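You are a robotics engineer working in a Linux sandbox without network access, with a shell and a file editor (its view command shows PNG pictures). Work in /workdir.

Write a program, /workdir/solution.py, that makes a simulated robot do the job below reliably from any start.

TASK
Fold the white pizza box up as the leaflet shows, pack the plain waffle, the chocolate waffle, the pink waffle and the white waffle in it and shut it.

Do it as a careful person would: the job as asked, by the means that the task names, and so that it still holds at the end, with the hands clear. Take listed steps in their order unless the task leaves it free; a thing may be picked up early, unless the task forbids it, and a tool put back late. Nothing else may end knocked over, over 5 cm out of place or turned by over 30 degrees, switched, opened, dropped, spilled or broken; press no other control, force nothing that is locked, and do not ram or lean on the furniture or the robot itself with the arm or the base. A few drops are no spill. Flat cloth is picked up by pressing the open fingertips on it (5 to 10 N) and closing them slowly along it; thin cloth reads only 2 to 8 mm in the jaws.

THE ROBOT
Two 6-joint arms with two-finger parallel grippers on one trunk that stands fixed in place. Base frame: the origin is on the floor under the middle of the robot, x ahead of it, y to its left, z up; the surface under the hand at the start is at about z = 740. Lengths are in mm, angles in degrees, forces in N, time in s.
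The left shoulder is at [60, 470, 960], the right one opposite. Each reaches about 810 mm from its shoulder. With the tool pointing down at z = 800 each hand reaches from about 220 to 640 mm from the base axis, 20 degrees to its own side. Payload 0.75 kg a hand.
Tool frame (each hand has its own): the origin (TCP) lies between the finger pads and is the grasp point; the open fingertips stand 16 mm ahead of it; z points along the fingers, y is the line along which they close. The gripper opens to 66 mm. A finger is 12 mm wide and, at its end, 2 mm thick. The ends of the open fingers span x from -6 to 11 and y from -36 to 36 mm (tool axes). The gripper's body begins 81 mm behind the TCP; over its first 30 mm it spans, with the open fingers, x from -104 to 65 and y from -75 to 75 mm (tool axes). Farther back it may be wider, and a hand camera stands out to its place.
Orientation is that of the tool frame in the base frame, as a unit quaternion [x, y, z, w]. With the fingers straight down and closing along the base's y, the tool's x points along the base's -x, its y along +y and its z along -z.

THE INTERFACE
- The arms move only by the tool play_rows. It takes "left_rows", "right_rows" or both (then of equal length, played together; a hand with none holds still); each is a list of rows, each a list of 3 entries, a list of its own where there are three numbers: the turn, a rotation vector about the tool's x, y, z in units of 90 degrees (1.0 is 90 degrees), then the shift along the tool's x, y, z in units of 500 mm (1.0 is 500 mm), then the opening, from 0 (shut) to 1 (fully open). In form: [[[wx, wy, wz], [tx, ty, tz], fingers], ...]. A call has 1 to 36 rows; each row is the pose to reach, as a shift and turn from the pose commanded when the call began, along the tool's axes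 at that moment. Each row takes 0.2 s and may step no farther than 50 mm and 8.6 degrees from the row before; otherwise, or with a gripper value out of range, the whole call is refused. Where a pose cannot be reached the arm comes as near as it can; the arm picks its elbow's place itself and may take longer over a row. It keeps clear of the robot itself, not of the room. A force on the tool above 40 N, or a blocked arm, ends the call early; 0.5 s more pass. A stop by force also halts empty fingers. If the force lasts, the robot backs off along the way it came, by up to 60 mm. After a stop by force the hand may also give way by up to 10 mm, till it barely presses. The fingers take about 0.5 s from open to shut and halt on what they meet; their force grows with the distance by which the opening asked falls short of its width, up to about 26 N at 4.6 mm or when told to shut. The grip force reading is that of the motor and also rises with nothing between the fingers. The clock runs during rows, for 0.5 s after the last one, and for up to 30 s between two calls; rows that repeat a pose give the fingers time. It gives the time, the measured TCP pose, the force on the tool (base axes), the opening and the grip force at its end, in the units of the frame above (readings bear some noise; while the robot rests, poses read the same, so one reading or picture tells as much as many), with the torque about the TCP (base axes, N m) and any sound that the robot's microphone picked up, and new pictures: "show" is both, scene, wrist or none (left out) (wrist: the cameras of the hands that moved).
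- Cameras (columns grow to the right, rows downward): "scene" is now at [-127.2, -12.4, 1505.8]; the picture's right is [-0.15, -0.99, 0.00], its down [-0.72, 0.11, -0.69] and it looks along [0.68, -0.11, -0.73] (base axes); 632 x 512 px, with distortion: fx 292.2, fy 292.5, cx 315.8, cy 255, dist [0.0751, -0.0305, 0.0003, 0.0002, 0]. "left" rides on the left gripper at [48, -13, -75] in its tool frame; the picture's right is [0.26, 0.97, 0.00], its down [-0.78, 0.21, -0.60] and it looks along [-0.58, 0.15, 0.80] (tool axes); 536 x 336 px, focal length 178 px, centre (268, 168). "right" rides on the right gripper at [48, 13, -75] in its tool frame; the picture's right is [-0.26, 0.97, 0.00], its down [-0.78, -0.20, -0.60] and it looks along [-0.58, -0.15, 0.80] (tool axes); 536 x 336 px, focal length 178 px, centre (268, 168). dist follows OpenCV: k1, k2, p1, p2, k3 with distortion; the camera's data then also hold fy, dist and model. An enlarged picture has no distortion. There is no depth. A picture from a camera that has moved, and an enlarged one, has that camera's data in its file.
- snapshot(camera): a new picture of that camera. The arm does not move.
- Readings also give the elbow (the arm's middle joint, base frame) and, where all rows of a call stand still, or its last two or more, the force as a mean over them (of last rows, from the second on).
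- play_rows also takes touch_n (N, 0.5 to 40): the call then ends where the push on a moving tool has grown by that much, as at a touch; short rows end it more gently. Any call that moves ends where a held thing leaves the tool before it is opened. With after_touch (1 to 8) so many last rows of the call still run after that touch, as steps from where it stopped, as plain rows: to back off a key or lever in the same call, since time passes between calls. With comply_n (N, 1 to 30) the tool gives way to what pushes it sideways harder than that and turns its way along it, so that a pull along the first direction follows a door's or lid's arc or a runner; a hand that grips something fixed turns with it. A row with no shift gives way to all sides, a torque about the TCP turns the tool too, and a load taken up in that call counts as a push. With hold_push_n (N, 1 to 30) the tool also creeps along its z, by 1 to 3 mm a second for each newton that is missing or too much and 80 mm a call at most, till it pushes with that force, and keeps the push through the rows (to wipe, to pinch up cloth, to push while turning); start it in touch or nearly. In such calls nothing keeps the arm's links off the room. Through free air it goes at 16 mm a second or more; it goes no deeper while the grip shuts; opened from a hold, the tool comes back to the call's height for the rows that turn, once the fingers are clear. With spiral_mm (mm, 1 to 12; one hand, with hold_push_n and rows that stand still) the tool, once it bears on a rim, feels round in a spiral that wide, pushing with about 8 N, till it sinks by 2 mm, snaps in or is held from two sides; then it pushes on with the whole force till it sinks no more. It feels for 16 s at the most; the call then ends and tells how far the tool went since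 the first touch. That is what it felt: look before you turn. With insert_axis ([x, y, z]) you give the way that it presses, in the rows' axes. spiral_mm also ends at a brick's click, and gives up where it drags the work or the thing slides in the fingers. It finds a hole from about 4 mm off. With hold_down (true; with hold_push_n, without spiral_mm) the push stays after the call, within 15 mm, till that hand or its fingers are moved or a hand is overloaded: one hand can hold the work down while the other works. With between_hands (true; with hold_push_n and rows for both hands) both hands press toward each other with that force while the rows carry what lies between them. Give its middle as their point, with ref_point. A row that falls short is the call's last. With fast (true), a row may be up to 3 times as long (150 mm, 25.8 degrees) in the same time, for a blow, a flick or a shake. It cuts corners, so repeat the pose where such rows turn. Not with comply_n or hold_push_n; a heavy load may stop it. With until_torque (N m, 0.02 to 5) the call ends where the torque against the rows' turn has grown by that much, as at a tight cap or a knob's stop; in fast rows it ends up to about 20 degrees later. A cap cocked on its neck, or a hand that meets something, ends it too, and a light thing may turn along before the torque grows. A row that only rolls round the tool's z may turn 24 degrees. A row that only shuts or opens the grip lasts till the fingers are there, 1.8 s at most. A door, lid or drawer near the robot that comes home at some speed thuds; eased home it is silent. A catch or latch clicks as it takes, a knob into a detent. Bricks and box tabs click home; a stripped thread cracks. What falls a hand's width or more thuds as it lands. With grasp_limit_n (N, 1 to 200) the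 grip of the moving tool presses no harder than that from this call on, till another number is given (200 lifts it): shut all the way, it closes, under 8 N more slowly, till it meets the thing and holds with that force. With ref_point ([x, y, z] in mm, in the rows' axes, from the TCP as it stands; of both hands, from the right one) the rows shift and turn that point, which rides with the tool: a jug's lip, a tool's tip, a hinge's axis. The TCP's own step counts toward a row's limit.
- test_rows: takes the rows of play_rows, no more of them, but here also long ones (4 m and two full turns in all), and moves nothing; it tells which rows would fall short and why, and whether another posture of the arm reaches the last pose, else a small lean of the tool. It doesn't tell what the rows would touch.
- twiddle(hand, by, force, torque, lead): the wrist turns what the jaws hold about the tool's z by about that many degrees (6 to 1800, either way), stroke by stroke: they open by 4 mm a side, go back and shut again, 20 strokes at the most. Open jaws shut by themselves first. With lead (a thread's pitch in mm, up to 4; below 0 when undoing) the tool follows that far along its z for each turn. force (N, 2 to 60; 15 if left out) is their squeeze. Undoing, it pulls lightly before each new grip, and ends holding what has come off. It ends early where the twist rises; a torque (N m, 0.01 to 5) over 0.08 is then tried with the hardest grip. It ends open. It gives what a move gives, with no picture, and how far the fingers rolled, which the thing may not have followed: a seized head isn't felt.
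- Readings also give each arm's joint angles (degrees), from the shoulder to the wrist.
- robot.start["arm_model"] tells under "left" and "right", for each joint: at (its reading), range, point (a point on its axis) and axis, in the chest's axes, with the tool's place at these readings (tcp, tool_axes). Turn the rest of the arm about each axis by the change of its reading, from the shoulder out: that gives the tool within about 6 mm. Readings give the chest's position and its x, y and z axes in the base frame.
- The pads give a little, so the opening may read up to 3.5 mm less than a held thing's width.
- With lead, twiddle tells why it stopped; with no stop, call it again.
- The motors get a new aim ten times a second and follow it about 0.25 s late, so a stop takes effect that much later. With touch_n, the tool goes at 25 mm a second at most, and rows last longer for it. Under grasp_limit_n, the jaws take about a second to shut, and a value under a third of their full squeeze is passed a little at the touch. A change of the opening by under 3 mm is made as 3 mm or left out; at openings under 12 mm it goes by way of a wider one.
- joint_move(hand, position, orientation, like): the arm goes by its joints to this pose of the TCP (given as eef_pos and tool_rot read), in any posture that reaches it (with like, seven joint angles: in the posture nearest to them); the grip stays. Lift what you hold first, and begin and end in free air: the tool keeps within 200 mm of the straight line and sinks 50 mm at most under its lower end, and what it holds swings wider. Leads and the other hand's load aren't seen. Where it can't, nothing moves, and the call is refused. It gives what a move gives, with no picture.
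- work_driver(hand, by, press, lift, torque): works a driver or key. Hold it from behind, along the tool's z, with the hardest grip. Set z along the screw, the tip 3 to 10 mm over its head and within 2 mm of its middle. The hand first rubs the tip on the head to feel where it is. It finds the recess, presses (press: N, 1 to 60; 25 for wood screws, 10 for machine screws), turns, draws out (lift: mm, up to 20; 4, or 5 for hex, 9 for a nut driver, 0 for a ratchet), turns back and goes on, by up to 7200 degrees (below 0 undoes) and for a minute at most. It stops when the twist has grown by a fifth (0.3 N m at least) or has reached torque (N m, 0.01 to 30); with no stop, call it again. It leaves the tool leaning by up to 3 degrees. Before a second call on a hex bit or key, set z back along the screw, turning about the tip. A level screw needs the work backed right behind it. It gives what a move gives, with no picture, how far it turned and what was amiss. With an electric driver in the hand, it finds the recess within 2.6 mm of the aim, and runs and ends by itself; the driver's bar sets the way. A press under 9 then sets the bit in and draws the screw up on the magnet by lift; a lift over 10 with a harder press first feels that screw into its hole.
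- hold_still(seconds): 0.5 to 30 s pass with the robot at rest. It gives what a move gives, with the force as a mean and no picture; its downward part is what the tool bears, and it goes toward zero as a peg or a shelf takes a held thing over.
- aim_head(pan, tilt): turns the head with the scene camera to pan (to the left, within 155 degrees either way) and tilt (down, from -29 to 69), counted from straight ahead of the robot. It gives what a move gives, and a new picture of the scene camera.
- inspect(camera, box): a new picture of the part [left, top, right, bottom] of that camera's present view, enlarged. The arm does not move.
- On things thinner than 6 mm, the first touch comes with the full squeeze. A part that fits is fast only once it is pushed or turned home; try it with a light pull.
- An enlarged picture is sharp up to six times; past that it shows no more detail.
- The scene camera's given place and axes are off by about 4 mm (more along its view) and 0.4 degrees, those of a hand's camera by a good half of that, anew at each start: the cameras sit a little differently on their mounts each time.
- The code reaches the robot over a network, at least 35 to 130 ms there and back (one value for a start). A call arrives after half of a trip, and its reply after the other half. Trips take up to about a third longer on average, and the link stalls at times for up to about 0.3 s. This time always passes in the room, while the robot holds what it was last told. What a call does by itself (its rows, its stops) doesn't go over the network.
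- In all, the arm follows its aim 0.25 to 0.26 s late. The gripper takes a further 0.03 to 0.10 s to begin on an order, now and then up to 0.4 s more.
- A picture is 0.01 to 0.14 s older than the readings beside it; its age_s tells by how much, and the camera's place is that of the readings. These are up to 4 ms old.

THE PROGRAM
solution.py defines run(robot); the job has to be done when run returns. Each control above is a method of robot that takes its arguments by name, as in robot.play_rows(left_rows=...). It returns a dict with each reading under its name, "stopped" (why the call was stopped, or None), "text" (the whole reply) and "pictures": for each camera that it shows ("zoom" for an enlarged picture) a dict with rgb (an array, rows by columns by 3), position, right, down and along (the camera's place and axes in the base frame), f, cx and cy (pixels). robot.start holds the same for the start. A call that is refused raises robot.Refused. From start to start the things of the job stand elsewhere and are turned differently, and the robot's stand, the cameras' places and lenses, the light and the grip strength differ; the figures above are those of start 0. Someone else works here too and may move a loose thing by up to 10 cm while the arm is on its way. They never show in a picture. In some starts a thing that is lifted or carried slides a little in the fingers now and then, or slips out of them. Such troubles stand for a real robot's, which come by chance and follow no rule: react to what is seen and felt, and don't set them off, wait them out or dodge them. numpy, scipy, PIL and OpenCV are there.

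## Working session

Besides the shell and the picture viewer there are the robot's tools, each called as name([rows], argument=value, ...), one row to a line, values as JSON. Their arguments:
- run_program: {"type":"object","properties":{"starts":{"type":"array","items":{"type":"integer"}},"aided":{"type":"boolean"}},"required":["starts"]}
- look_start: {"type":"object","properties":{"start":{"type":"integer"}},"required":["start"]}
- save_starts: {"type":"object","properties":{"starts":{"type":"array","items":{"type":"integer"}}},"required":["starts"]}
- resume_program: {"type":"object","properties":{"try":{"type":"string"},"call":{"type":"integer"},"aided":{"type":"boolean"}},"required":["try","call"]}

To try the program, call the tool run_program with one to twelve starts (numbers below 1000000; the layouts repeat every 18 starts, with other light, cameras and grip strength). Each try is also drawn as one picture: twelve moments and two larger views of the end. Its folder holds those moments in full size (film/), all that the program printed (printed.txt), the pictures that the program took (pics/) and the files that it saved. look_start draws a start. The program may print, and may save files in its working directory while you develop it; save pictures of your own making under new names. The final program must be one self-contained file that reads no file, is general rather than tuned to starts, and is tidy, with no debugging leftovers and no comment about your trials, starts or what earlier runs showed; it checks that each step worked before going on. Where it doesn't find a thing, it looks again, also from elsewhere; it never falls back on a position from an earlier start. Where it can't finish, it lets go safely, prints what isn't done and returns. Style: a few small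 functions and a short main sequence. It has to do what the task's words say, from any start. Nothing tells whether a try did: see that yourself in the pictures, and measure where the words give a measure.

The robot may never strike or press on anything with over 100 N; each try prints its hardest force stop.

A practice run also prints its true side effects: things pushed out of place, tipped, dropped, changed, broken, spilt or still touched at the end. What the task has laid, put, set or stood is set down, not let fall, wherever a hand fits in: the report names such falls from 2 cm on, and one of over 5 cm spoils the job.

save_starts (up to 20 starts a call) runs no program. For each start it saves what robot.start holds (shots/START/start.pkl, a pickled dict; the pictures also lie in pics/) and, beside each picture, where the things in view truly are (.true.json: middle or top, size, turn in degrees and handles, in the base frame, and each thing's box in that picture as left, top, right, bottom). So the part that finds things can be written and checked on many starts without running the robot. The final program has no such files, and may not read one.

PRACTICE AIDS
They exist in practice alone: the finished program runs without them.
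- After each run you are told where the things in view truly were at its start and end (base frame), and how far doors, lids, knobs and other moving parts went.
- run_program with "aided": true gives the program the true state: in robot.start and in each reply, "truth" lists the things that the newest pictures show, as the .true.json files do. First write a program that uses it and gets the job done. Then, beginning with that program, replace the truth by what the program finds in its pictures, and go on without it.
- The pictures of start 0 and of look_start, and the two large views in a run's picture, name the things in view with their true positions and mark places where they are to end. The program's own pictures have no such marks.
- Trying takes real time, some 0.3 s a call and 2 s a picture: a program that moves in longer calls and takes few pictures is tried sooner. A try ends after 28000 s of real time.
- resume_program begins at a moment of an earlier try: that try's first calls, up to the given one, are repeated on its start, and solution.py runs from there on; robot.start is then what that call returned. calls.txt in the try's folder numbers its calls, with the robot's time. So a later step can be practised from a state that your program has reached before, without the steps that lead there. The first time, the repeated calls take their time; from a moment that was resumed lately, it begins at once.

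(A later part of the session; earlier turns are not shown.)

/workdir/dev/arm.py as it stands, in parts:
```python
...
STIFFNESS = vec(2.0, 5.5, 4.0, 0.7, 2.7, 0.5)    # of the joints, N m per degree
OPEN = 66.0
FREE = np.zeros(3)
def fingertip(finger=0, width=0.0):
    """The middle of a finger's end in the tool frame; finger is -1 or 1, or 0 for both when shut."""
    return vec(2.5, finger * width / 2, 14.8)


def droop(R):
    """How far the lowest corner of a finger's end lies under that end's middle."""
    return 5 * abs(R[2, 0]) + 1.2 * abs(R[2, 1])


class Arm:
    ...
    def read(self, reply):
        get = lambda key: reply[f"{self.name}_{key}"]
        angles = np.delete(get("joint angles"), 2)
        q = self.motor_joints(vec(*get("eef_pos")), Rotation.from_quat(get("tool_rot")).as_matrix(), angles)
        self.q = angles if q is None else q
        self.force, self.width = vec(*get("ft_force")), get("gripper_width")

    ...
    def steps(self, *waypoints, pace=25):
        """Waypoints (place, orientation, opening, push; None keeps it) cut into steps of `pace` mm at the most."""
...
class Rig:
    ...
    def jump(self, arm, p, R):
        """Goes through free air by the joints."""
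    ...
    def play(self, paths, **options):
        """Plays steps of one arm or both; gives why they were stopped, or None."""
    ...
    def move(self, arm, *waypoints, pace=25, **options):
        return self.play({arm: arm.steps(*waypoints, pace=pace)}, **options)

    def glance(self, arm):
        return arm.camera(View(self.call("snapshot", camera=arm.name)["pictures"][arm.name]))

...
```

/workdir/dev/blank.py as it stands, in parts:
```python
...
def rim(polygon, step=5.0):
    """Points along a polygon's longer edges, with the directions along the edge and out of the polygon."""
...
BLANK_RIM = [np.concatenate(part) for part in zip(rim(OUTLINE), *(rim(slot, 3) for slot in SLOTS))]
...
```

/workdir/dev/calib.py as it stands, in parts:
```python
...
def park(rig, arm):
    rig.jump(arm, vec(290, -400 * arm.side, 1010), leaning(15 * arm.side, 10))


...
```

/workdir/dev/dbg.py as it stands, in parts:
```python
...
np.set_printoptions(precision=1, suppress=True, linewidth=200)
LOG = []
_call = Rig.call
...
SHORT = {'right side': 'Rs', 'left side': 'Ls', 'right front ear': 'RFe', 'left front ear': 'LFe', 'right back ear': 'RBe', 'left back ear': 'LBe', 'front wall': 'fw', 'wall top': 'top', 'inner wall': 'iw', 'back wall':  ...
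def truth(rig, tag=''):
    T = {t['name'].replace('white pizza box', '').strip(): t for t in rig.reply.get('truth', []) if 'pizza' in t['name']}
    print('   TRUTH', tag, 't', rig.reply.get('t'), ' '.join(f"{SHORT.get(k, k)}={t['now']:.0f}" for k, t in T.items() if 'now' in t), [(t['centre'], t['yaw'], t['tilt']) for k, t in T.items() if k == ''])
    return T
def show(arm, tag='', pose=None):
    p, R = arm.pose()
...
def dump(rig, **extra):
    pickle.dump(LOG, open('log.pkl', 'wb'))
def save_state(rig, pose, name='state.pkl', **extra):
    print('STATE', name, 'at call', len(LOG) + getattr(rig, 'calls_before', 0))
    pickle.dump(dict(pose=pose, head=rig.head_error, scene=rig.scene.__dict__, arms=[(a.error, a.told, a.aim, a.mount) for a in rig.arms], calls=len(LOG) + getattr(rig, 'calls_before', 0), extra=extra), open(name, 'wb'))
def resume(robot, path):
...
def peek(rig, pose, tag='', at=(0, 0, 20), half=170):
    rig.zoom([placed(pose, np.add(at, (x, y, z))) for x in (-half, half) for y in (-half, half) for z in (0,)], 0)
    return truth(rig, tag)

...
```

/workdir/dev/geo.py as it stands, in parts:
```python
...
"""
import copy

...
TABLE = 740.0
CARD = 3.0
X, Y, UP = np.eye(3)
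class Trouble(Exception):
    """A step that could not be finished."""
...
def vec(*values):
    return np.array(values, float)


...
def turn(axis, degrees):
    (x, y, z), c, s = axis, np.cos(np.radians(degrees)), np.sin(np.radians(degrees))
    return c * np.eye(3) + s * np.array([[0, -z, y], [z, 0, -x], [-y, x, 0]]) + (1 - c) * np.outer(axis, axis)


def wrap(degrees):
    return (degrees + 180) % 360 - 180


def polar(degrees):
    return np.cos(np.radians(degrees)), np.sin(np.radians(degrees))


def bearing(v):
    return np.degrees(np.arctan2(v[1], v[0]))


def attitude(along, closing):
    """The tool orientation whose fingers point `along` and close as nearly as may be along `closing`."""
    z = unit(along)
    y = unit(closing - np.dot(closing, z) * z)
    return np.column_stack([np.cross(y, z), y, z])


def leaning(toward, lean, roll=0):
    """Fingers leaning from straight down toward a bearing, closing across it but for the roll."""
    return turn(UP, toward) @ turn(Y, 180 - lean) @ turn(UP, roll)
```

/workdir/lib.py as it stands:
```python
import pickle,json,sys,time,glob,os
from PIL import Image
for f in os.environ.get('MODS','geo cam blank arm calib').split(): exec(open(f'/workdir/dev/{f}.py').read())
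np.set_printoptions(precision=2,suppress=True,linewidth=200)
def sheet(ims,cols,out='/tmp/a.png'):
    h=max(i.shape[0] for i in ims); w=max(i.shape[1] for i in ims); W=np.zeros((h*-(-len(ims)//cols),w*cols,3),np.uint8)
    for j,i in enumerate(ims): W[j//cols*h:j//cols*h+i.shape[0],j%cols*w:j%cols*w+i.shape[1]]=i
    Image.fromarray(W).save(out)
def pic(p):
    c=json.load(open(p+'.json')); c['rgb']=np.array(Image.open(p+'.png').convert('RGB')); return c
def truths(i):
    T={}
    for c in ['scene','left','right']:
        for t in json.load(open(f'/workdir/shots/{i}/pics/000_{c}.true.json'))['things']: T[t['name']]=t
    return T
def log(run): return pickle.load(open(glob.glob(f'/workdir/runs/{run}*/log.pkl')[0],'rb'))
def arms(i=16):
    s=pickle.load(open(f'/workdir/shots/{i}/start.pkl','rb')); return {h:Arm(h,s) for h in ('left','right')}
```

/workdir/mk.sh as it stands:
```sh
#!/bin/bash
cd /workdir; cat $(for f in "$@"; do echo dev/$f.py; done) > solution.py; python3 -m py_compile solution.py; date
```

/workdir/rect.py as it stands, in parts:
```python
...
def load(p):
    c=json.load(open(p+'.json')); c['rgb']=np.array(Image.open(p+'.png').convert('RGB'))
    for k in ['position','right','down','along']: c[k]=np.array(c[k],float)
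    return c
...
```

```bash
cd /workdir; cat > dev/box.py <<'E'


# ---------------------------------------------------------------- the box as hinged panels

def mirrored(half):
    return half + [(-x, y) for x, y in half[::-1]]


# name: the panel it hangs on, a point of the crease, the way out from the crease, and the corners on the flat blank
PANELS = {
    "floor": (None, None, None, mirrored([(106.5, -79), (106.5, 79)])),
    "front": ("floor", (0, -79), (0, -1), mirrored([(108, -129), (108, -79)])),
    "ledge": ("front", (0, -129), (0, -1), mirrored([(104, -135.5), (104, -129)])),
    "liner": ("ledge", (0, -135.5), (0, -1), mirrored([(42, -183.5), (44, -186.7), (74, -186.7), (76, -183.5),
                                                       (101.5, -183.5), (104, -135.5)])),
    "back": ("floor", (0, 79), (0, 1), mirrored([(107, 79), (107, 129.3)])),
    "lid": ("back", (0, 129.3), (0, 1), mirrored([(102.4, 129.3), (102.4, 277.2)])),
    "flap": ("lid", (0, 277.2), (0, 1), mirrored([(97.5, 277.2), (86, 317.8)])),
}
for hand, s in (("right ", 1), ("left ", -1)):
    for name, parent, crease, outward, corners in (
            ("side", "floor", (106.5, 0), (1, 0), [(106.5, -75.7), (157, -75.7), (157, 75.7), (106.5, 75.7)]),
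            ("front ear", hand + "side", (132, -75.7), (0, -1),
             [(110, -75.7), (110, -135.4), (145, -135.4), (155, -115.4), (155, -75.7)]),
            ("back ear", hand + "side", (132, 75.7), (0, 1), [(110, 75.7), (155, 75.7), (155, 113), (145, 133), (110, 133)]),
            ("wing", "lid", (102.4, 218), (1, 0),
             [(102.4, 136), (110, 137), (120, 143), (132, 158), (144.5, 182), (144.5, 254), (102.4, 270)])):
        PANELS[hand + name] = (parent, (s * crease[0], crease[1]), (s * outward[0], outward[1]),
                               [(s * x, y) for x, y in corners[::s]])


class Box:
    """Where the box stands (x, y, yaw) and how far each panel is folded."""

    def __init__(self, pose, **folds):
        self.pose = vec(*pose)
        self.folds = dict.fromkeys(PANELS, 0.0) | folds

    def frame(self, name="floor"):
        """The turn and shift that take a panel from the flat blank to where it is."""
        parent, crease, outward, _ = PANELS[name]
        if parent is None:
            return turn(UP, self.pose[2]), vec(*self.pose[:2], TABLE)
        (R, t), pivot = self.frame(parent), vec(*crease, CARD / 2)
        fold = turn((outward[1], -outward[0], 0), self.folds[name])
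        return R @ fold, t + R @ (pivot - fold @ pivot)

    def point(self, points, name="floor"):
        R, t = self.frame(name)
        return np.asarray(points, float) @ R.T + t

    def way(self, direction, name="floor"):
        return self.frame(name)[0] @ direction

    def crease(self, name, along=0):
        """A point of a panel's crease, the way out along the unfolded panel, and the way that it folds."""
        parent, at, outward, _ = PANELS[name]
        out, up = self.way(vec(*outward, 0), parent), self.way(UP, parent)
        return self.point((*at, CARD / 2), parent) + along * np.cross(out, up), out, up

    def rims(self):
        return np.concatenate([self.point(rim(np.array(p[3], float), 12)[0], name) for name, p in PANELS.items()])
E
cat > dev/plan.py <<'E'


# ---------------------------------------------------------------- choosing how a hand comes at its work

HAND = np.array([(0, 0, -55, 28), (0, 52, -97, 24), (0, -52, -97, 24), (0, 0, -105, 38), (-72, 0, -100, 34),
                 (46, 0, -92, 22), (-30, 0, -140, 40), (0, 0, -150, 40), (0, 0, -200, 42)], float)
PLATFORM = vec(180, 833)    # the front and the top of the robot's own body


def bulk(arm, p, R, q):
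    """The hand and the forearm as balls (x, y, z, radius)."""
    upper = turn(UP, arm.side * q[0]) @ turn(Y, q[1])
    elbow, wrist = arm.shoulder + upper @ vec(60, 0, 300), p - 200 * R[:, 2]
    forearm = [(*(wrist + t * (elbow - wrist)), 40) for t in (0.2, 0.4, 0.6)]
    return np.vstack([np.column_stack([p + HAND[:, :3] @ R.T, HAND[:, 3]]), forearm])


def bulk_along(arm, poses):
    return np.vstack([bulk(arm, p, R, arm.joints(p, R)) for p, R, *_ in poses])


def gap(balls, others):
    return (np.linalg.norm(balls[:, None, :3] - others[:, :3], axis=2) - balls[:, 3:] - others[:, 3]).min()


def awkwardness(arm, poses, card=None, other=None):
    """How hard the poses are on the arm, and how near they bring it to the robot, the card and the other arm."""
    joints = [arm.joints(p, R) for p, R, *_ in poses]
    if any(q is None for q in joints):
        return np.inf
    low, high = np.min(joints, 0), np.abs(joints).max(0)
    balls = np.vstack([bulk(arm, p, R, q) for (p, R, *_), q in zip(poses, joints)])
    beyond = np.maximum(balls[:, [0, 2]] - PLATFORM, 0)
    wanting = [3 * (22 - low[4]), 62 - low[2], high[5] - 130, high[3] - 90, high[4] - 105,
               4 * (22 - (np.linalg.norm(beyond, axis=1) - balls[:, 3]).min()),
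               4 * (TABLE + 15 - (balls[:, 2] - balls[:, 3]).min())]
    if card is not None:
        wanting.append(3 * (8 - gap(balls, np.column_stack([card, np.zeros(len(card))]))))
    if other is not None:
        wanting.append(2 * (35 - gap(balls, other)))
    return np.maximum(wanting, 0).sum()


def easiest(choices, cost):
    """The choice that costs least."""
    price, choice = min(((cost(*choice), choice) for choice in choices), key=lambda pair: pair[0])
    print('   easiest', round(price), [c if np.isscalar(c) else '.' for c in choice])
    if price > 200:
        raise Trouble("no way for the hand to get there")
    return choice
E
cat > dev/moves.py <<'E'


# ---------------------------------------------------------------- holding, lifting and sweeping card

def tip_at(point, R):
    return point - R @ fingertip(), R


def press(rig, arm, force):
    """Pushes down with about this force."""
    rig.move(arm, (None, None, None, -0.4 * force * UP), pace=2)
    missing = force + 4 - arm.force[2]
    rig.move(arm, (None, None, None, -np.clip(0.4 * force + 0.8 * missing, 0.3 * force, 1.3 * force) * UP), pace=2)


def come_down(rig, arm, p, R, width, height=80):
    """Brings the hand over a pose and lowers it there, the last millimetres slowly."""
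    rig.jump(arm, p + height * UP, R)
    rig.play({arm: arm.steps((p + (height - 5) * UP, R, width), (), (p + 8 * UP,), pace=14)})
    rig.move(arm, (p + UP,), (p,), pace=3)


def rise(rig, arm, height=80):
    rig.move(arm, (None, None, None, FREE), (arm.aim[0] + 5 * UP,), (arm.aim[0] + height * UP,))


def hold(rig, arm, box, name, spots, busy):
    """Pins a panel to the table with shut fingertips, at the spot that leaves the other arm most room."""
    def pose(spot, swing, lean, roll):
        point = box.point((*spot, CARD), name)
        R = leaning(bearing(point - arm.shoulder) + swing, lean, roll)
        return tip_at(point + droop(R) * UP, R)
    card = box.rims()
    choice = easiest(product(spots, (-30, 0, 30), (10, 20, 30, 40), (0, 90, 180, 270)),
                     lambda *c: awkwardness(arm, [pose(*c)], card, busy) + 0.2 * c[2] + 4 * spots.index(c[0]))
    come_down(rig, arm, *pose(*choice), 0)
    press(rig, arm, 20)


def lift(rig, arm, box, name, along, length):
    """Breaks a flat panel's crease: one fingertip pins the crease, the other takes the edge up."""
    crease, out, _ = box.crease(name, along)

    def hand(lean, finger, tilt, inset, width, clear=0):
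        R = turn(np.cross(out, UP), tilt) @ turn(out, lean) @ attitude(-UP, finger * out)
        return crease - inset * out + (CARD / 2 + clear + droop(R)) * UP - R @ fingertip(-finger, width), R
    card, wide, flat = box.rims(), min(length + 12, OPEN), -2.8
    stance = easiest(product(range(-30, 31, 5), (-1, 1)),
                     lambda *c: abs(c[0]) + awkwardness(arm, [hand(*c, t, 5, wide) for t in (flat, 15, 30, 45)], card))
    come_down(rig, arm, *hand(*stance, flat, 5, wide), wide)
    for attempt in range(4):
        press(rig, arm, 20)
        rig.move(arm, (None, None, length - 8), *[()] * 4, grasp_limit_n=200)
        width = arm.width
        inset = 5 + (width - wide) / 2
        rig.move(arm, *[(*hand(*stance, t, inset, width), length - 8) for t in np.arange(flat + 4.9, 47, 4.9)], pace=45)
        held, width = arm.width > length - 6.5, arm.width
        print('   lift', name, 'w', width, held); rig.glance(arm); truth(rig)
        rig.move(arm, (*hand(*stance, 46, inset, width + 5, 1), width + 5, FREE), (), pace=45)
        rig.move(arm, (*hand(*stance, 46, inset + 3, width + 12, 6), min(OPEN, width + 12)),
                 (*hand(*stance, 0, 5, wide, 10), wide), pace=12)
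        if held:
            rise(rig, arm)
            box.folds[name] = 20
            return
        rig.move(arm, hand(*stance, flat, 5, wide, 1), hand(*stance, flat, 5, wide), pace=3)
    raise Trouble(f"the {name} does not come off the table")


def arc(box, name, along, first, last, radii):
    """The way of a fingertip that comes from behind a panel and carries it round its crease."""
    crease, out, up = box.crease(name, along)
    angles = np.linspace(first, last, int(abs(last - first) / 8) + 2)
    return [crease + r * (c * out + s * up) + 3.5 * (s * out - c * up)
            for r, c, s in zip(np.interp(angles, *radii), *polar(angles))]


def sweep_poses(arm, box, points, out, lean_wanted):
    """Poses of the shut hand along these points, leaning out from the work as far as the arm allows."""
    def poses(lean, aside, roll, points=points):
        R = turn(np.cross(UP, out), lean) @ turn(out, aside) @ attitude(-UP, out) @ turn(UP, roll)
        return [tip_at(np.maximum(p, (-np.inf, -np.inf, TABLE + 4 + droop(R))), R) for p in points]
    card, some = box.rims(), points[::3] + points[-1:]
    return poses(*easiest(product(range(-10, 41, 10), range(-45, 46, 15), (0, 90, 180, 270)),
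                          lambda *c: awkwardness(arm, poses(*c, some), card) + 1.5 * abs(c[0] - lean_wanted)
                          + 0.2 * abs(c[1]) + 10 * (c[2] % 180 > 0)))
E
sed -i 's/^import copy$/import copy\nfrom itertools import product/' dev/geo.py
cat >> dev/dbg.py <<'E'

LID_RIM = [part[(BLANK_RIM[0][:, 1] > 137) | (BLANK_RIM[0][:, 1] < -136) | ((np.abs(BLANK_RIM[0][:, 0]) < 90) & (np.abs(BLANK_RIM[0][:, 1]) < 80))] for part in BLANK_RIM]
NAMES = {'right side': 'right side', 'left side': 'left side', 'right front ear': 'right front ear', 'left front ear': 'left front ear', 'right back ear': 'right back ear', 'left back ear': 'left back ear', 'front wall': 'front', 'wall top': 'ledge', 'inner wall': 'liner', 'back wall': 'back', 'lid': 'lid', 'right lid wing': 'right wing', 'left lid wing': 'left wing', 'lid flap': 'flap'}
def sync(rig, box, tag=''):
    """box angles from the truth; pose from the truth plus the bias of the calibration"""
    T = peek(rig, box.pose, tag, (0, 60, 20), 230)
    for k, t in T.items():
        if k in NAMES: box.folds[NAMES[k]] = t['now']
    if '' in T:
        piv = [t['axis'] for k, t in T.items() if k in ('back wall', 'front wall')]
        box.pose = vec(*T['']['centre'][:2], T['']['yaw']) + BIAS
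E
python3 - <<'E'
import pickle
S=pickle.load(open('/workdir/runs/009_start16/state.pkl','rb')); print(S['pose'],S['head'],[a[0].round(1) for a in S['arms']])
E
```

```text
[413.89834722 101.29762224 177.65932477] [ 1.16028574e-04  1.31265057e-04 -3.72526875e+00  2.87087305e-02
 -5.22899398e-01 -1.15281502e-04] [array([-0.4,  0.9,  0.3,  2.3, -3.9,  0. , -5.1,  3.1, -1.4, -0.6, -0.9,
        0. ,  1.8, -2.5, -4.5, -0.2,  0.3,  0.2]), array([ 0.8,  0.7,  0.3, -1.7, -1. , -3.1,  4.7,  2.2, -1.5,  0.3, -0.8,
        0. , -3.9,  1.3,  1.5,  0. ,  0.1,  0. ])]
```

```bash
cd /workdir; cat >> dev/dbg.py <<'E'
BIAS = vec(5.9, 0.8, -0.3)
def begin(robot, path):
    rig, pose = resume(robot, path + '/state.pkl')
    return rig, Box(pose, **((rig.extra or {}).get('folds') or {}))
def end(rig, box, name='state.pkl'):
    dump(rig); save_state(rig, box.pose, name, folds=box.folds)
def follow(rig, arm, poses, every=0, **k):
    for i in range(0, len(poses), every or len(poses)):
        s = rig.move(arm, *poses[i:i + (every or len(poses))], **k)
        rig.glance(arm); truth(rig, f'F {arm.force} e {arm.pose()[0] - arm.aim[0]}')
        if s: return s
E
python3 - <<'E'
import re
s=open('/workdir/dev/dbg.py').read()
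old=s[s.index("    print('   TRUTH'"):s.index("    return T\n")]
new='''    now = {SHORT.get(k, k): round(t['now']) for k, t in T.items() if 'now' in t}
    changed = ' '.join(f'{k}={v}' for k, v in now.items() if KNOWN.get(k, 0) != v); KNOWN.update(now)
    b = T.get(''); where = b and (*[round(c) for c in b['centre']], round(b['yaw']), round(b['tilt']))
    print('   T', len(LOG), tag, changed, where if where != KNOWN.get('box') else ''); KNOWN['box'] = where or KNOWN.get('box')
'''
s=s.replace(old,new).replace("LOG = []","LOG = []; KNOWN = {}")
open('/workdir/dev/dbg.py','w').write(s)
E
cat > dev/e12.py <<'E'


def run(robot):
    rig, box = begin(robot, '009_start16')
    F, K = rig.left, rig.right
    try:
        for side in ('left side', 'right side'):
            lift(rig, F, box, side, 0, 50.5)
        park(rig, F); sync(rig, box); end(rig, box, 's1.pkl')
        for side, s in (('left side', -1), ('right side', 1)):
            pts = arc(box, side, s * 30, 5, 140, ((5, 20, 50), (56, 46, 36)))
            poses = sweep_poses(F, box, pts, box.crease(side)[1], 10)
            hold(rig, K, box, 'floor', [(0, 40), (-s * 30, 40), (0, 65), (-s * 30, 65)], bulk_along(F, poses))
            come_down(rig, F, *poses[0], 0)
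            follow(rig, F, poses[1:], 4, pace=8)
            rig.move(F, *poses[-2:-10:-2], pace=12); rise(rig, F)
            rise(rig, K); park(rig, F); park(rig, K); sync(rig, box)
    finally:
        end(rig, box)
E
./mk.sh geo cam blank arm calib box plan moves dbg e12
```

```text
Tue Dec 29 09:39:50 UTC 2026
```

resume_program(try="009_start16", call=42, aided=true)

```text
start 16: the program crashed; ended at 121 s after 35 calls; force stops 0; side effects: none; picture: runs/022_start16/film.png
truly, at the start (base frame, mm): white pizza box middle [408.0, 100.0, 741.0], turned 178.0 degrees; plain waffle middle [346.0, -306.0, 760.0], turned -92.0 degrees; white pizza box inside top [408.0, 98.0, 743.0], turned 178.0 degrees; chocolate waffle middle [430.0, -314.0, 760.0], turned -99.0 degrees; pink waffle middle [513.0, -322.0, 760.0], turned -93.0 degrees; white waffle middle [597.0, -330.0, 760.0], turned -97.0 degrees; power valve middle [350.0, -453.0, 792.0], turned -90.0 degrees; power valve middle [415.0, -453.0, 792.0], turned -90.0 degrees; power valve middle [480.0, -453.0, 792.0], turned -90.0 degrees; waffle board middle [472.0, -318.0, 745.0], turned -95.0 degrees; rectifier valve middle [415.0, -518.0, 792.0], turned -90.0 degrees; small valve middle [260.0, -445.0, 778.0], turned -90.0 degrees; white pizza box back wall middle [404.0, -4.0, 741.0], turned to -0.0 degrees (shut 90.0, open 0.0); white pizza box right back ear middle [273.0, 2.0, 741.0], turned to 0.0 degrees (shut 90.0, open 0.0); white pizza box right side middle [277.0, 105.0, 741.0], turned to 0.0 degrees (shut 90.0, open 0.0); small valve middle [350.0, -518.0, 778.0], turned -90.0 degrees
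truly, at the end (base frame, mm): white pizza box middle [413.0, 90.0, 742.0], turned -180.0 degrees; plain waffle middle [346.0, -306.0, 760.0], turned -92.0 degrees; white pizza box inside top [413.0, 88.0, 743.0], turned -180.0 degrees; chocolate waffle middle [430.0, -314.0, 760.0], turned -99.0 degrees; pink waffle middle [513.0, -322.0, 760.0], turned -93.0 degrees; white waffle middle [597.0, -330.0, 760.0], turned -97.0 degrees; white pizza box left side middle [545.0, 90.0, 745.0], turned to 8.2 degrees (shut 90.0, open 0.0); white pizza box left front ear middle [544.0, 195.0, 745.0], turned to 0.1 degrees (shut 90.0, open 0.0); white pizza box left back ear middle [544.0, -14.0, 745.0], turned to 0.1 degrees (shut 90.0, open 0.0); white pizza box front wall middle [413.0, 194.0, 742.0], turned to 0.4 degrees (shut 90.0, open 0.0); white pizza box wall top middle [413.0, 223.0, 742.0], turned to -0.0 degrees (shut 90.0, open 0.0); white pizza box back wall middle [413.0, -14.0, 742.0], turned to -0.0 degrees (shut 90.0, open 0.0); white pizza box inner wall middle [413.0, 251.0, 742.0], turned to -0.0 degrees (shut 90.0, open 0.0); box leaflet middle [729.0, 17.0, 873.0], turned -90.0 degrees; white pizza box left lid wing middle [534.0, -116.0, 742.0], turned to 0.6 degrees (shut 90.0, open 0.0); power valve middle [350.0, -453.0, 792.0], turned -90.0 degrees
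truly, parts that move: white pizza box back wall turns from 90 (shut) to 0 (open) degrees: -0 at the start, -0 to 0.5 on the way, -0 at the end; white pizza box right back ear turns from 90 (shut) to 0 (open) degrees: 0 at the start, 0 to 0 on the way, 0 at the end; white pizza box right side turns from 90 (shut) to 0 (open) degrees: 0 at the start, 0 to 0 on the way, 0 at the end; white pizza box left side turns from 90 (shut) to 0 (open) degrees: 0 at the start, 0 to 9.5 on the way, 8.2 at the end; white pizza box left front ear turns from 90 (shut) to 0 (open) degrees: -0 at the start, -0 to 0.1 on the way, 0.1 at the end; white pizza box left back ear turns from 90 (shut) to 0 (open) degrees: 0 at the start, 0 to 0.1 on the way, 0.1 at the end; white pizza box front wall turns from 90 (shut) to 0 (open) degrees: -0 at the start, -0 to 0.4 on the way, 0.4 at the end; white pizza box wall top turns from 90 (shut) to 0 (open) degrees: -0 at the start, -0 to -0 on the way, -0 at the end
   easiest 126 [-25, -1]
   TEXT 7 left hand out of reach, approached as far as the arm can: row 10 (row 10: the arm can't take that pose from this posture; short by 10.0 mm and 4.0 degrees)
   lift left side w 41.1 False
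   T 8  Ls=10 (409, 100, 742, 178, 0)
   lift left side w 40.8 False
   T 16  Ls=2 (410, 99, 745, 179, 2)
   lift left side w 40.1 False
   T 24  Lw=1 (410, 96, 744, 180, 2)
   lift left side w 40.5 False
   T 32   (411, 93, 744, -179, 2)
STATE state.pkl at call 77
Traceback (most recent call last):
  File "solution.py", line 762, in run
    lift(rig, F, box, side, 0, 50.5)
    ~~~~^^^^^^^^^^^^^^^^^^^^^^^^^^^^
  File "solution.py", line 651, in lift
    raise Trouble(f"the {name} does not come off the table")
<run_path>.Trouble: the left side does not come off the table
```

```bash
cd /workdir; python3 - <<'E'
import os
os.environ['MODS']='geo cam blank arm calib box plan moves'
exec(open('lib.py').read())
L=log('022')
for i in (0,2,5,6,7,8):
    c,A,r=L[i]; print(i+1,c,r.get('left_joint angles'),r.get('left_eef_pos'),A['left'][2][0], r.get('left_ft_force'))
a=arms()['left']; a.error=L[0][1]['left'][1]
print(a.joints(*L[6][1]['left'][2][:2]))
s=pickle.load(open('shots/16/start.pkl','rb')); print([(j['range']) for j in s['arm_model']['left']['joints']] if 'joints' in s['arm_model']['left'] else s['arm_model']['left'])
E
```

```text
1 joint_move [29.8, 56.8, 0.0, 42.6, 21.8, 76.0, 111.5] [543.0, 110.3, 839.9] [ 290.  400. 1010.] [-11.6, 6.0, 0.7]
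3 play_rows [29.8, 64.6, 0.0, 44.1, 23.5, 68.1, 107.5] [541.0, 109.4, 754.0] [547.45 104.37 763.98] [-7.8, 5.6, 3.8]
6 play_rows [29.8, 64.2, 0.0, 44.8, 23.5, 67.9, 107.8] [540.3, 110.0, 754.1] [547.45 104.37 755.98] [-1.6, 1.2, 21.3]
7 play_rows [38.8, 44.8, 0.0, 92.7, 49.8, 0.1, 64.1] [520.4, 99.5, 762.3] [547.45 104.37 755.98] [0.5, -0.4, 8.3]
8 snapshot None None [530.81 105.05 770.7 ] None
9 play_rows [38.1, 44.8, 0.0, 91.0, 49.6, -0.1, 64.1] [534.3, 99.0, 772.4] [530.81 105.05 770.7 ] [-1.0, -0.3, -0.2]
[ 29.79  64.35  44.68  23.86  67.72 107.38]
{'at': [55.35, 32.69, 0.0, 51.81, -0.03, 96.58, 55.05], 'range': [[-175.0, 175.0], [-104.0, 70.0], [0.0, 0.0], [2.0, 178.0], [-175.0, 175.0], [-105.0, 126.0], [-175.0, 175.0]], 'point': [[60.0, 470.0, -48.0], [60.0, 470.0, 0.0], [60.0, 470.0, 0.0], [180.6, 295.5, 220.3], [293.8, 131.7, 239.5], [350.4, 49.8, 249.1], [349.3, 51.5, 144.3]], 'axis': [[0.0, 0.0, -1.0], [0.8226, 0.5686, 0.0], [0.0, 0.0, 0.0], [0.8226, 0.5686, 0.0], [-0.5659, 0.8189, -0.0958], [0.8226, 0.5686, 0.0006], [0.0102, -0.0158, 0.9998]], 'slides': [False, False, False, False, False, False, False], 'tcp': [348.4, 53.0, 49.4], 'tool_axes': [[-0.9999, 0.0043, 0.0095], [0.0044, 0.9999, 0.0158], [-0.0094, 0.0158, -0.9998]]}
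```

```bash
cd /workdir; cat > dev/e13.py <<'E'


def run(robot):
    rig, box = begin(robot, '009_start16')
    arm = rig.left
    first = True
    for width in (62, 0):
      for lean, aside, roll in ((0, 0, 0), (0, 0, 180), (0, 25, 0), (0, 0, 90), (0, 0, 270), (10, 0, 0), (10, 25, 90), (10, 25, 270), (-10, 0, 0)):
        out = -X
        R = turn(np.cross(UP, out), lean) @ turn(out, aside) @ attitude(-UP, out) @ turn(UP, roll)
        pose = lambda x: tip_at(vec(x, 170, 745), R)
        if arm.joints(*pose(330)) is None: print('none', roll); continue
        rig.jump(arm, pose(400)[0] + 80 * UP, R); rig.move(arm, (None, None, width), (), ())
        xs = np.arange(330, 190, -4.)
        xs = [x for x in xs if arm.joints(*pose(x)) is not None]
        rows, _ = arm.rows([(*pose(x), width, FREE) for x in xs])
        text = robot.test_rows(left_rows=rows)['text']
        if first: print(text[:600]); first = False
        import re
        m = re.findall(r'rows? (\d+)', text)
        x = xs[int(m[0]) - 1] if m else None
        if x:
            balls = bulk_along(arm, [pose(x)]); beyond = np.maximum(balls[:, [0, 2]] - PLATFORM, 0); g = np.linalg.norm(beyond, axis=1) - balls[:, 3]
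            print(width, lean, aside, roll, 'x', x, 'model gap', g.min().round(), g.argmin(), text[-150:] if 'body' not in text else '')
        else: print(width, lean, aside, roll, 'free to', xs[-1])
E
./mk.sh geo cam blank arm calib box plan moves dbg e13
```

```text
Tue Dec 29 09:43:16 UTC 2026
```

resume_program(try="009_start16", call=42)

```text
start 16: the program crashed; ended at 88 s after 21 calls; force stops 0; side effects: none; picture: runs/023_start16/film.png
truly, at the start (base frame, mm): white pizza box middle [408.0, 100.0, 741.0], turned 178.0 degrees; plain waffle middle [346.0, -306.0, 760.0], turned -92.0 degrees; white pizza box inside top [408.0, 98.0, 743.0], turned 178.0 degrees; chocolate waffle middle [430.0, -314.0, 760.0], turned -99.0 degrees; pink waffle middle [513.0, -322.0, 760.0], turned -93.0 degrees; white waffle middle [597.0, -330.0, 760.0], turned -97.0 degrees; power valve middle [350.0, -453.0, 792.0], turned -90.0 degrees; power valve middle [415.0, -453.0, 792.0], turned -90.0 degrees; power valve middle [480.0, -453.0, 792.0], turned -90.0 degrees; waffle board middle [472.0, -318.0, 745.0], turned -95.0 degrees; rectifier valve middle [415.0, -518.0, 792.0], turned -90.0 degrees; small valve middle [260.0, -445.0, 778.0], turned -90.0 degrees; white pizza box back wall middle [404.0, -4.0, 741.0], turned to -0.0 degrees (shut 90.0, open 0.0); white pizza box right back ear middle [273.0, 2.0, 741.0], turned to 0.0 degrees (shut 90.0, open 0.0); white pizza box right side middle [277.0, 105.0, 741.0], turned to 0.0 degrees (shut 90.0, open 0.0); small valve middle [350.0, -518.0, 778.0], turned -90.0 degrees
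truly, at the end (base frame, mm): white pizza box middle [408.0, 100.0, 741.0], turned 178.0 degrees; plain waffle middle [346.0, -306.0, 760.0], turned -92.0 degrees; white pizza box inside top [408.0, 98.0, 743.0], turned 178.0 degrees; chocolate waffle middle [430.0, -314.0, 760.0], turned -99.0 degrees; pink waffle middle [513.0, -322.0, 760.0], turned -93.0 degrees; white waffle middle [597.0, -330.0, 760.0], turned -97.0 degrees; white pizza box front wall middle [412.0, 204.0, 741.0], turned to -0.0 degrees (shut 90.0, open 0.0); white pizza box wall top middle [414.0, 233.0, 741.0], turned to -0.0 degrees (shut 90.0, open 0.0); white pizza box inner wall middle [415.0, 260.0, 741.0], turned to -0.0 degrees (shut 90.0, open 0.0); white pizza box right front ear middle [281.0, 210.0, 741.0], turned to -0.0 degrees (shut 90.0, open 0.0); white pizza box right side middle [277.0, 105.0, 741.0], turned to 0.0 degrees (shut 90.0, open 0.0); white pizza box left front ear middle [544.0, 200.0, 741.0], turned to -0.0 degrees (shut 90.0, open 0.0); white pizza box left side middle [540.0, 95.0, 741.0], turned to 0.0 degrees (shut 90.0, open 0.0); white pizza box back wall middle [404.0, -4.0, 741.0], turned to -0.0 degrees (shut 90.0, open 0.0); side brush middle [396.0, 389.0, 747.0], turned -90.0 degrees; white pizza box right back ear middle [273.0, 2.0, 741.0], turned to 0.0 degrees (shut 90.0, open 0.0)
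truly, parts that move: white pizza box back wall turns from 90 (shut) to 0 (open) degrees: -0 at the start, -0 to -0 on the way, -0 at the end; white pizza box right back ear turns from 90 (shut) to 0 (open) degrees: 0 at the start, 0 to 0 on the way, 0 at the end; white pizza box right side turns from 90 (shut) to 0 (open) degrees: 0 at the start, 0 to 0 on the way, 0 at the end; white pizza box front wall turns from 90 (shut) to 0 (open) degrees: -0 at the start, -0 to -0 on the way, -0 at the end; white pizza box wall top turns from 90 (shut) to 0 (open) degrees: -0 at the start, -0 to -0 on the way, -0 at the end; white pizza box inner wall turns from 90 (shut) to 0 (open) degrees: -0 at the start, -0 to -0 on the way, -0 at the end; white pizza box right front ear turns from 90 (shut) to 0 (open) degrees: -0 at the start, -0 to -0 on the way, -0 at the end; white pizza box left front ear turns from 90 (shut) to 0 (open) degrees: -0 at the start, -0 to -0 on the way, -0 at the end
left hand would fall short: row 26, 27, 28, 29, 30, 31, 32, 33, 34, 35 (row 26: the arm would meet the robot's body; short by 6.0 mm and 0.0 degrees; no clear posture reaches the last pose from here)
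62 0 0 0 x 230.0 model gap -0.0 1 
62 0 0 180 x 230.0 model gap -0.0 2 
62 0 25 0 x 254.0 model gap 1.0 1 
62 0 0 90 x 198.0 model gap -8.0 0 
62 0 0 270 x 202.0 model gap -8.0 0 
62 10 0 0 x 262.0 model gap -7.0 1 
62 10 25 90 x 250.0 model gap -12.0 5 
Traceback (most recent call last):
  File "solution.py", line 767, in run
    rig.jump(arm, pose(400)[0] + 80 * UP, R); rig.move(arm, (None, None, width), (), ())
    ~~~~~~~~^^^^^^^^^^^^^^^^^^^^^^^^^^^^^^^^
  File "solution.py", line 354, in jump
    raise Trouble(f"the {arm.name} arm cannot reach {p.round()}")
<run_path>.Trouble: the left arm cannot reach [395. 176. 838.]
```

```bash
cd /workdir
python3 - <<'E'
s=open('/workdir/dev/plan.py').read()
s=s.replace("4 * (22 - (np.linalg","4 * (12 - (np.linalg")
open('/workdir/dev/plan.py','w').write(s)
s=open('/workdir/dev/moves.py').read()
old=s[s.index("def hold("):s.index("def lift(")]
new='''def pin(arm, boxes, name, spots, busy=None):
    """Poses of the shut hand with its tips on a panel, one for each place of the box."""
    def poses(spot, swing, lean, roll):
        points = [box.point((*spot, CARD), name) for box in boxes]
        R = leaning(bearing(points[-1] - arm.shoulder) + swing, lean, roll)
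        return [tip_at(point + droop(R) * UP, R) for point in points]
    card = boxes[0].rims()
    return poses(*easiest(product(spots, (-30, 0, 30), (10, 20, 30, 40), (0, 90, 180, 270)),
                          lambda *c: awkwardness(arm, poses(*c)[::max(1, len(boxes) - 1)], card, busy)
                          + 0.2 * c[2] + 4 * spots.index(c[0])))


def hold(rig, arm, pose, force=20):
    come_down(rig, arm, *pose, 0)
    press(rig, arm, force)


def slide(rig, box, goal):
    """Draws the blank over the table with a fingertip of each hand."""
    change = vec(*(goal - box.pose)[:2], wrap(goal[2] - box.pose[2]))
    count = int(max(np.abs(change * (1, 1, 3)).max() / 6, 3))
    stages = [Box(box.pose + change * t, **box.folds) for t in np.linspace(0, 1, count)]
    front, back = sorted(rig.arms, key=lambda arm: arm.shoulder @ box.way(Y))
    paths = {front: pin(front, stages, "floor", [(0, -50), (40, -50), (-40, -50)])}
    paths[back] = pin(back, stages, "lid", [(0, 200), (50, 200), (-50, 200)], bulk_along(front, paths[front]))
    for arm, path in paths.items():
        hold(rig, arm, path[0], 14)
    rig.play({arm: arm.steps(*path, ()) for arm, path in paths.items()})
    rig.play({arm: arm.steps((None, None, None, FREE), (arm.aim[0] + 5 * UP,), (arm.aim[0] + 80 * UP,)) for arm in paths})
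    box.pose = stages[-1].pose


'''
s=s.replace(old,new)
s=s.replace('''def lift(rig, arm, box, name, along, length):
    """Breaks a flat panel's crease: one fingertip pins the crease, the other takes the edge up."""
    crease, out, _ = box.crease(name, along)

    def hand(lean, finger, tilt, inset, width, clear=0):
''','''def lift(rig, box, name, places, length):
    """Breaks a flat panel's crease: one fingertip pins the crease, the other takes the edge up."""
    def hand(along, lean, finger, tilt, inset, width, clear=0):
        crease, out, _ = box.crease(name, along)
''')
s=s.replace('''    stance = easiest(product(range(-30, 31, 5), (-1, 1)),
                     lambda *c: abs(c[0]) + awkwardness(arm, [hand(*c, t, 5, wide) for t in (flat, 15, 30, 45)], card))
''','''    arm, *stance = easiest(product(rig.arms, places, range(-30, 31, 5), (-1, 1)),
                           lambda arm, *c: abs(c[1]) + 3 * places.index(c[0])
                           + awkwardness(arm, [hand(*c, t, 5, wide) for t in (flat, 15, 30, 38, 46)], card))
''')
open('/workdir/dev/moves.py','w').write(s)
E
cat > dev/e12.py <<'E'


def run(robot):
    rig, box = begin(robot, '009_start16')
    F, K = rig.left, rig.right
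    try:
        slide(rig, box, vec(390, 125, 180) + BIAS); park(rig, K); sync(rig, box); end(rig, box, 's0.pkl')
        for side in ('left side', 'right side'):
            lift(rig, box, side, [0, 30, -30, 55, -55], 50.5)
        park(rig, F); sync(rig, box); end(rig, box, 's1.pkl')
        for side, s in (('left side', -1), ('right side', 1)):
            pts = arc(box, side, s * 30, 5, 140, ((5, 20, 50), (56, 46, 36)))
            poses = sweep_poses(F, box, pts, box.crease(side)[1], 10)
            hold(rig, K, pin(K, [box], 'floor', [(0, 40), (-s * 30, 40), (0, 65), (-s * 30, 65)], bulk_along(F, poses))[0])
            come_down(rig, F, *poses[0], 0)
            follow(rig, F, poses[1:], 4, pace=8)
            rig.move(F, *poses[-2:-10:-2], pace=12); rise(rig, F)
            rise(rig, K); park(rig, F); park(rig, K); sync(rig, box)
    finally:
        end(rig, box)
E
./mk.sh geo cam blank arm calib box plan moves dbg e12
```

```text
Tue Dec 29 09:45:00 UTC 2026
```

resume_program(try="009_start16", call=42, aided=true)

```text
start 16: the program ran to its end; ended at 181 s after 86 calls; force stops 1, the hardest at 40 N; side effects: none; picture: runs/024_start16/film.png
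truly, at the start (base frame, mm): white pizza box middle [408.0, 100.0, 741.0], turned 178.0 degrees; plain waffle middle [346.0, -306.0, 760.0], turned -92.0 degrees; white pizza box inside top [408.0, 98.0, 743.0], turned 178.0 degrees; chocolate waffle middle [430.0, -314.0, 760.0], turned -99.0 degrees; pink waffle middle [513.0, -322.0, 760.0], turned -93.0 degrees; white waffle middle [597.0, -330.0, 760.0], turned -97.0 degrees; power valve middle [350.0, -453.0, 792.0], turned -90.0 degrees; power valve middle [415.0, -453.0, 792.0], turned -90.0 degrees; power valve middle [480.0, -453.0, 792.0], turned -90.0 degrees; waffle board middle [472.0, -318.0, 745.0], turned -95.0 degrees; rectifier valve middle [415.0, -518.0, 792.0], turned -90.0 degrees; small valve middle [260.0, -445.0, 778.0], turned -90.0 degrees; white pizza box back wall middle [404.0, -4.0, 741.0], turned to -0.0 degrees (shut 90.0, open 0.0); white pizza box right back ear middle [273.0, 2.0, 741.0], turned to 0.0 degrees (shut 90.0, open 0.0); white pizza box right side middle [277.0, 105.0, 741.0], turned to 0.0 degrees (shut 90.0, open 0.0); small valve middle [350.0, -518.0, 778.0], turned -90.0 degrees
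truly, at the end (base frame, mm): white pizza box middle [400.0, 106.0, 742.0], turned -180.0 degrees; plain waffle middle [346.0, -306.0, 760.0], turned -92.0 degrees; white pizza box inside top [400.0, 105.0, 743.0], turned -180.0 degrees; chocolate waffle middle [430.0, -314.0, 760.0], turned -99.0 degrees; pink waffle middle [513.0, -322.0, 760.0], turned -93.0 degrees; white waffle middle [597.0, -330.0, 760.0], turned -97.0 degrees; power valve middle [350.0, -453.0, 792.0], turned -90.0 degrees; small valve middle [260.0, -445.0, 778.0], turned -90.0 degrees; wheel unit middle [282.0, 436.0, 769.0], turned -90.0 degrees; small valve middle [260.0, -495.0, 778.0], turned -90.0 degrees; power valve middle [415.0, -453.0, 792.0], turned -90.0 degrees; ball castor middle [282.0, 368.0, 753.0], turned -90.0 degrees; small valve middle [350.0, -518.0, 778.0], turned -90.0 degrees; wheel unit middle [282.0, 506.0, 769.0], turned -90.0 degrees; small valve middle [260.0, -545.0, 778.0], turned -90.0 degrees; rectifier valve middle [415.0, -518.0, 792.0], turned -90.0 degrees
truly, parts that move: white pizza box back wall turns from 90 (shut) to 0 (open) degrees: -0 at the start, -0 to -0 on the way, 0 at the end; white pizza box right back ear turns from 90 (shut) to 0 (open) degrees: 0 at the start, 0 to 0.2 on the way, -0 at the end; white pizza box right side turns from 90 (shut) to 0 (open) degrees: 0 at the start, 0 to 133.4 on the way, 68.1 at the end; white pizza box front wall turns from 90 (shut) to 0 (open) degrees: -0 at the start, -0 to 0.3 on the way, 0 at the end; white pizza box wall top turns from 90 (shut) to 0 (open) degrees: -0 at the start, -0 to -0 on the way, -0 at the end; white pizza box inner wall turns from 90 (shut) to 0 (open) degrees: -0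 at the start, -0 to -0 on the way, -0 at the end; white pizza box right front ear turns from 90 (shut) to 0 (open) degrees: -0 at the start, -0 to 0.3 on the way, 0 at the end; white pizza box left front ear turns from 90 (shut) to 0 (open) degrees: -0 at the start, -0 to 0.2 on the way, 0.1 at the end
   easiest 2 ['.', -30, 10, 0]
   easiest 2 ['.', -30, 10, 0]
   T 14   (403, 111, 742, 179, 0)
STATE s0.pkl at call 56
   easiest 35 ['.', -55, 0, 1]
   lift left side w 45.2 True
   T 22  Ls=48 (403, 109, 742, -180, 0)
   STOP 23 stopped in row 2 (left hand): the force on the tool passed its limit at 40 N (the readings are from after the stop); the commanded pose is now the measured one
   easiest 0 ['.', 0, 0, -1]
   lift right side w 45.6 True
   T 33  Rs=48 (403, 108, 741, 179, 0)
   T 38   (403, 108, 742, 179, 0)
STATE s1.pkl at call 80
   easiest 28 [0, -45, 0]
   easiest 6 ['.', -30, 30, 180]
   T 48 F [13.9 -4.5 -2.7] e [7.6 3.1 7. ] Ls=36 Rs=19 (401, 108, 741, 180, 0)
   T 50 F [14.2 -4.7 -0.8] e [11.8  5.   9.6] Ls=52 (400, 108, 741, -180, 0)
   T 52 F [12.2 -3.3  1.6] e [16.1  9.4 14.3] Ls=71 
   T 54 F [10.7 -0.8  9.7] e [20.7  9.3 24.3] Ls=87 
   T 56 F [ 8.3  2.6 21.7] e [25.1  9.4 27.7] Ls=86 
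   T 62   (400, 108, 742, -180, 0)
   easiest 30 [-10, 0, 180]
   easiest 12 ['.', 30, 40, 90]
   T 72 F [-7.4  3.5 -2.6] e [-13.4  -0.4  -2.7] Rs=40 Ls=45 (400, 107, 741, -180, 0)
   T 74 F [-10.9   7.2   4.5] e [-17.1  -1.6  -1.2] Rs=61 
   T 76 F [-5.7  5.7  7. ] e [-2.1 -0.9  1.9] Rs=102 
   T 78 F [-6.8  4.9  4.7] e [-4.4 -2.1  0.5] Rs=124 
   T 80 F [-5.8  4.6  4.8] e [-4.1 -2.1  0.6] Rs=133 
   T 86   (400, 106, 742, -180, 0)
STATE state.pkl at call 128
```

```bash
cd /workdir; cat >> lib.py <<'E'
def trace(run, calls, hands=('left','right')):
    L=log(run); A=arms()
    for i in calls:
        c,S,r=L[i-1]
        if 'left_eef_pos' not in r: continue
        nxt=L[min(i,len(L)-1)][1]
        for h in hands:
            a=A[h]; a.error=S[h][1]; a.read(r); p,R=a.pose()
            print(i,c[:5],h,'tip',(p+R@fingertip()).round(1),'err',(p-nxt[h][2][0]).round(1),'F',a.force,'w',a.width,'q',a.q.round())
E
sed -i "s/'geo cam blank arm calib'/'geo cam blank arm calib box plan moves'/" lib.py; python3 - <<'E'
exec(open('lib.py').read())
trace('024',[5,10,11,12]); trace('024',[20,21,23,24,47,49,51,53,55],['left'])
a=arms()['left']
for q in ([30,40,80,50,50,100],[42,24,117,28,35,103],[30,55,60,0,70,30]):
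    q=vec(*q); tips=np.array([p+R@fingertip() for p,R in map(a.motor_pose,q+np.eye(7,6)*.1)]); J=(tips[:6]-tips[6])/.1
    C=J.T@np.diag(1/STIFFNESS)@J/1000/np.radians(1); w,v=np.linalg.eigh(C); print(q,w,v[:,-1])
E
```

```text
5 play_ left tip [415.7 151.2 744.5] err [-0.3 -0.1  0.6] F [ 3.5 -3.6 13. ] w 0.0 q [ 40.  38.  94.   6.  43. -38.]
5 play_ right tip [ 291.4 -399.2  995. ] err [1.3 0.7 0. ] F [2.7 0.  1.7] w 66.0 q [ 16. -29. 127.   1.  73.   5.]
10 play_ left tip [415.7 151.2 744.5] err [-0.3 -0.1  0.6] F [ 4.  -3.9 15.9] w 0.0 q [ 40.  38.  94.   6.  43. -38.]
10 play_ right tip [407.3 -97.2 743.9] err [1.5 1.3 0. ] F [ 5.4  6.5 12.3] w 0.0 q [48. 41. 89. -5. 42. 37.]
11 play_ left tip [394.3 174.7 744.2] err [-2.  -1.   0.4] F [ 7.9 -7.7  3.6] w 0.0 q [ 39.  34. 103.   7.  39. -40.]
11 play_ right tip [406.1 -86.6 744. ] err [ 11.3 -12.3   0.2] F [-1.7 -7.9 15.3] w 0.0 q [50. 42. 85. -6. 45. 40.]
12 play_ left tip [396.8 175.5 823.5] err [ 0.6 -0.3 -0.4] F [-0.1  0.5 -4.3] w 0.0 q [ 39.  24. 101.   5.  51. -37.]
12 play_ right tip [393.9 -72.7 823.6] err [-0.9  1.4 -0.3] F [ 1.6 -0.4 -3.6] w 0.0 q [51. 34. 83. -4. 55. 39.]
20 play_ left tip [542.7 164.5 742. ] err [-0.1  0.8  0.5] F [ 2.   0.4 19.8] w 47.6 q [ 32.  65.  39.  -1.  82. -60.]
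21 play_ left tip [530.8 166.6 761.6] err [-4.6  2.6  0.8] F [-5.2  2.3 20.3] w 45.2 q [ 44.  43.  96. -84.  33.  24.]
23 play_ left tip [531.8 166.  762.9] err [0. 0. 0.] F [-0.4  0.2  1.5] w 54.7 q [ 44.  43.  96. -85.  33.  24.]
24 play_ left tip [546.4 161.9 762.9] err [ 3.3 -1.6  9.9] F [-9.8  6.3 -0.1] w 60.9 q [ 33.  60.  45.  -2.  77. -58.]
47 play_ left tip [558.4 138.7 769.9] err [7.6 3.1 7. ] F [13.9 -4.5 -2.7] w 0.0 q [  21.   55.   67.   52.   58. -103.]
49 play_ left tip [544.7 140.9 783.4] err [11.8  5.   9.6] F [14.2 -4.7 -0.8] w 0.0 q [  21.   51.   73.   54.   56. -106.]
51 play_ left tip [529.8 145.7 791.9] err [16.1  9.4 14.3] F [12.2 -3.3  1.6] w 0.0 q [  21.   47.   80.   56.   54. -108.]
53 play_ left tip [516.2 145.9 795.1] err [20.7  9.3 24.3] F [10.7 -0.8  9.7] w 0.0 q [  21.   44.   85.   60.   52. -112.]
55 play_ left tip [516.9 146.  795.3] err [25.1  9.4 27.7] F [ 8.3  2.6 21.7] w 0.0 q [  21.   44.   85.   61.   52. -113.]
[ 30.  40.  80.  50.  50. 100.] [0.28 2.29 3.3 ] [ 0.68  0.73 -0.06]
[ 42.  24. 117.  28.  35. 103.] [0.24 1.63 1.83] [ 0.92 -0.02  0.38]
[30. 55. 60.  0. 70. 30.] [0.34 1.78 3.49] [-0.5  -0.87  0.  ]
```

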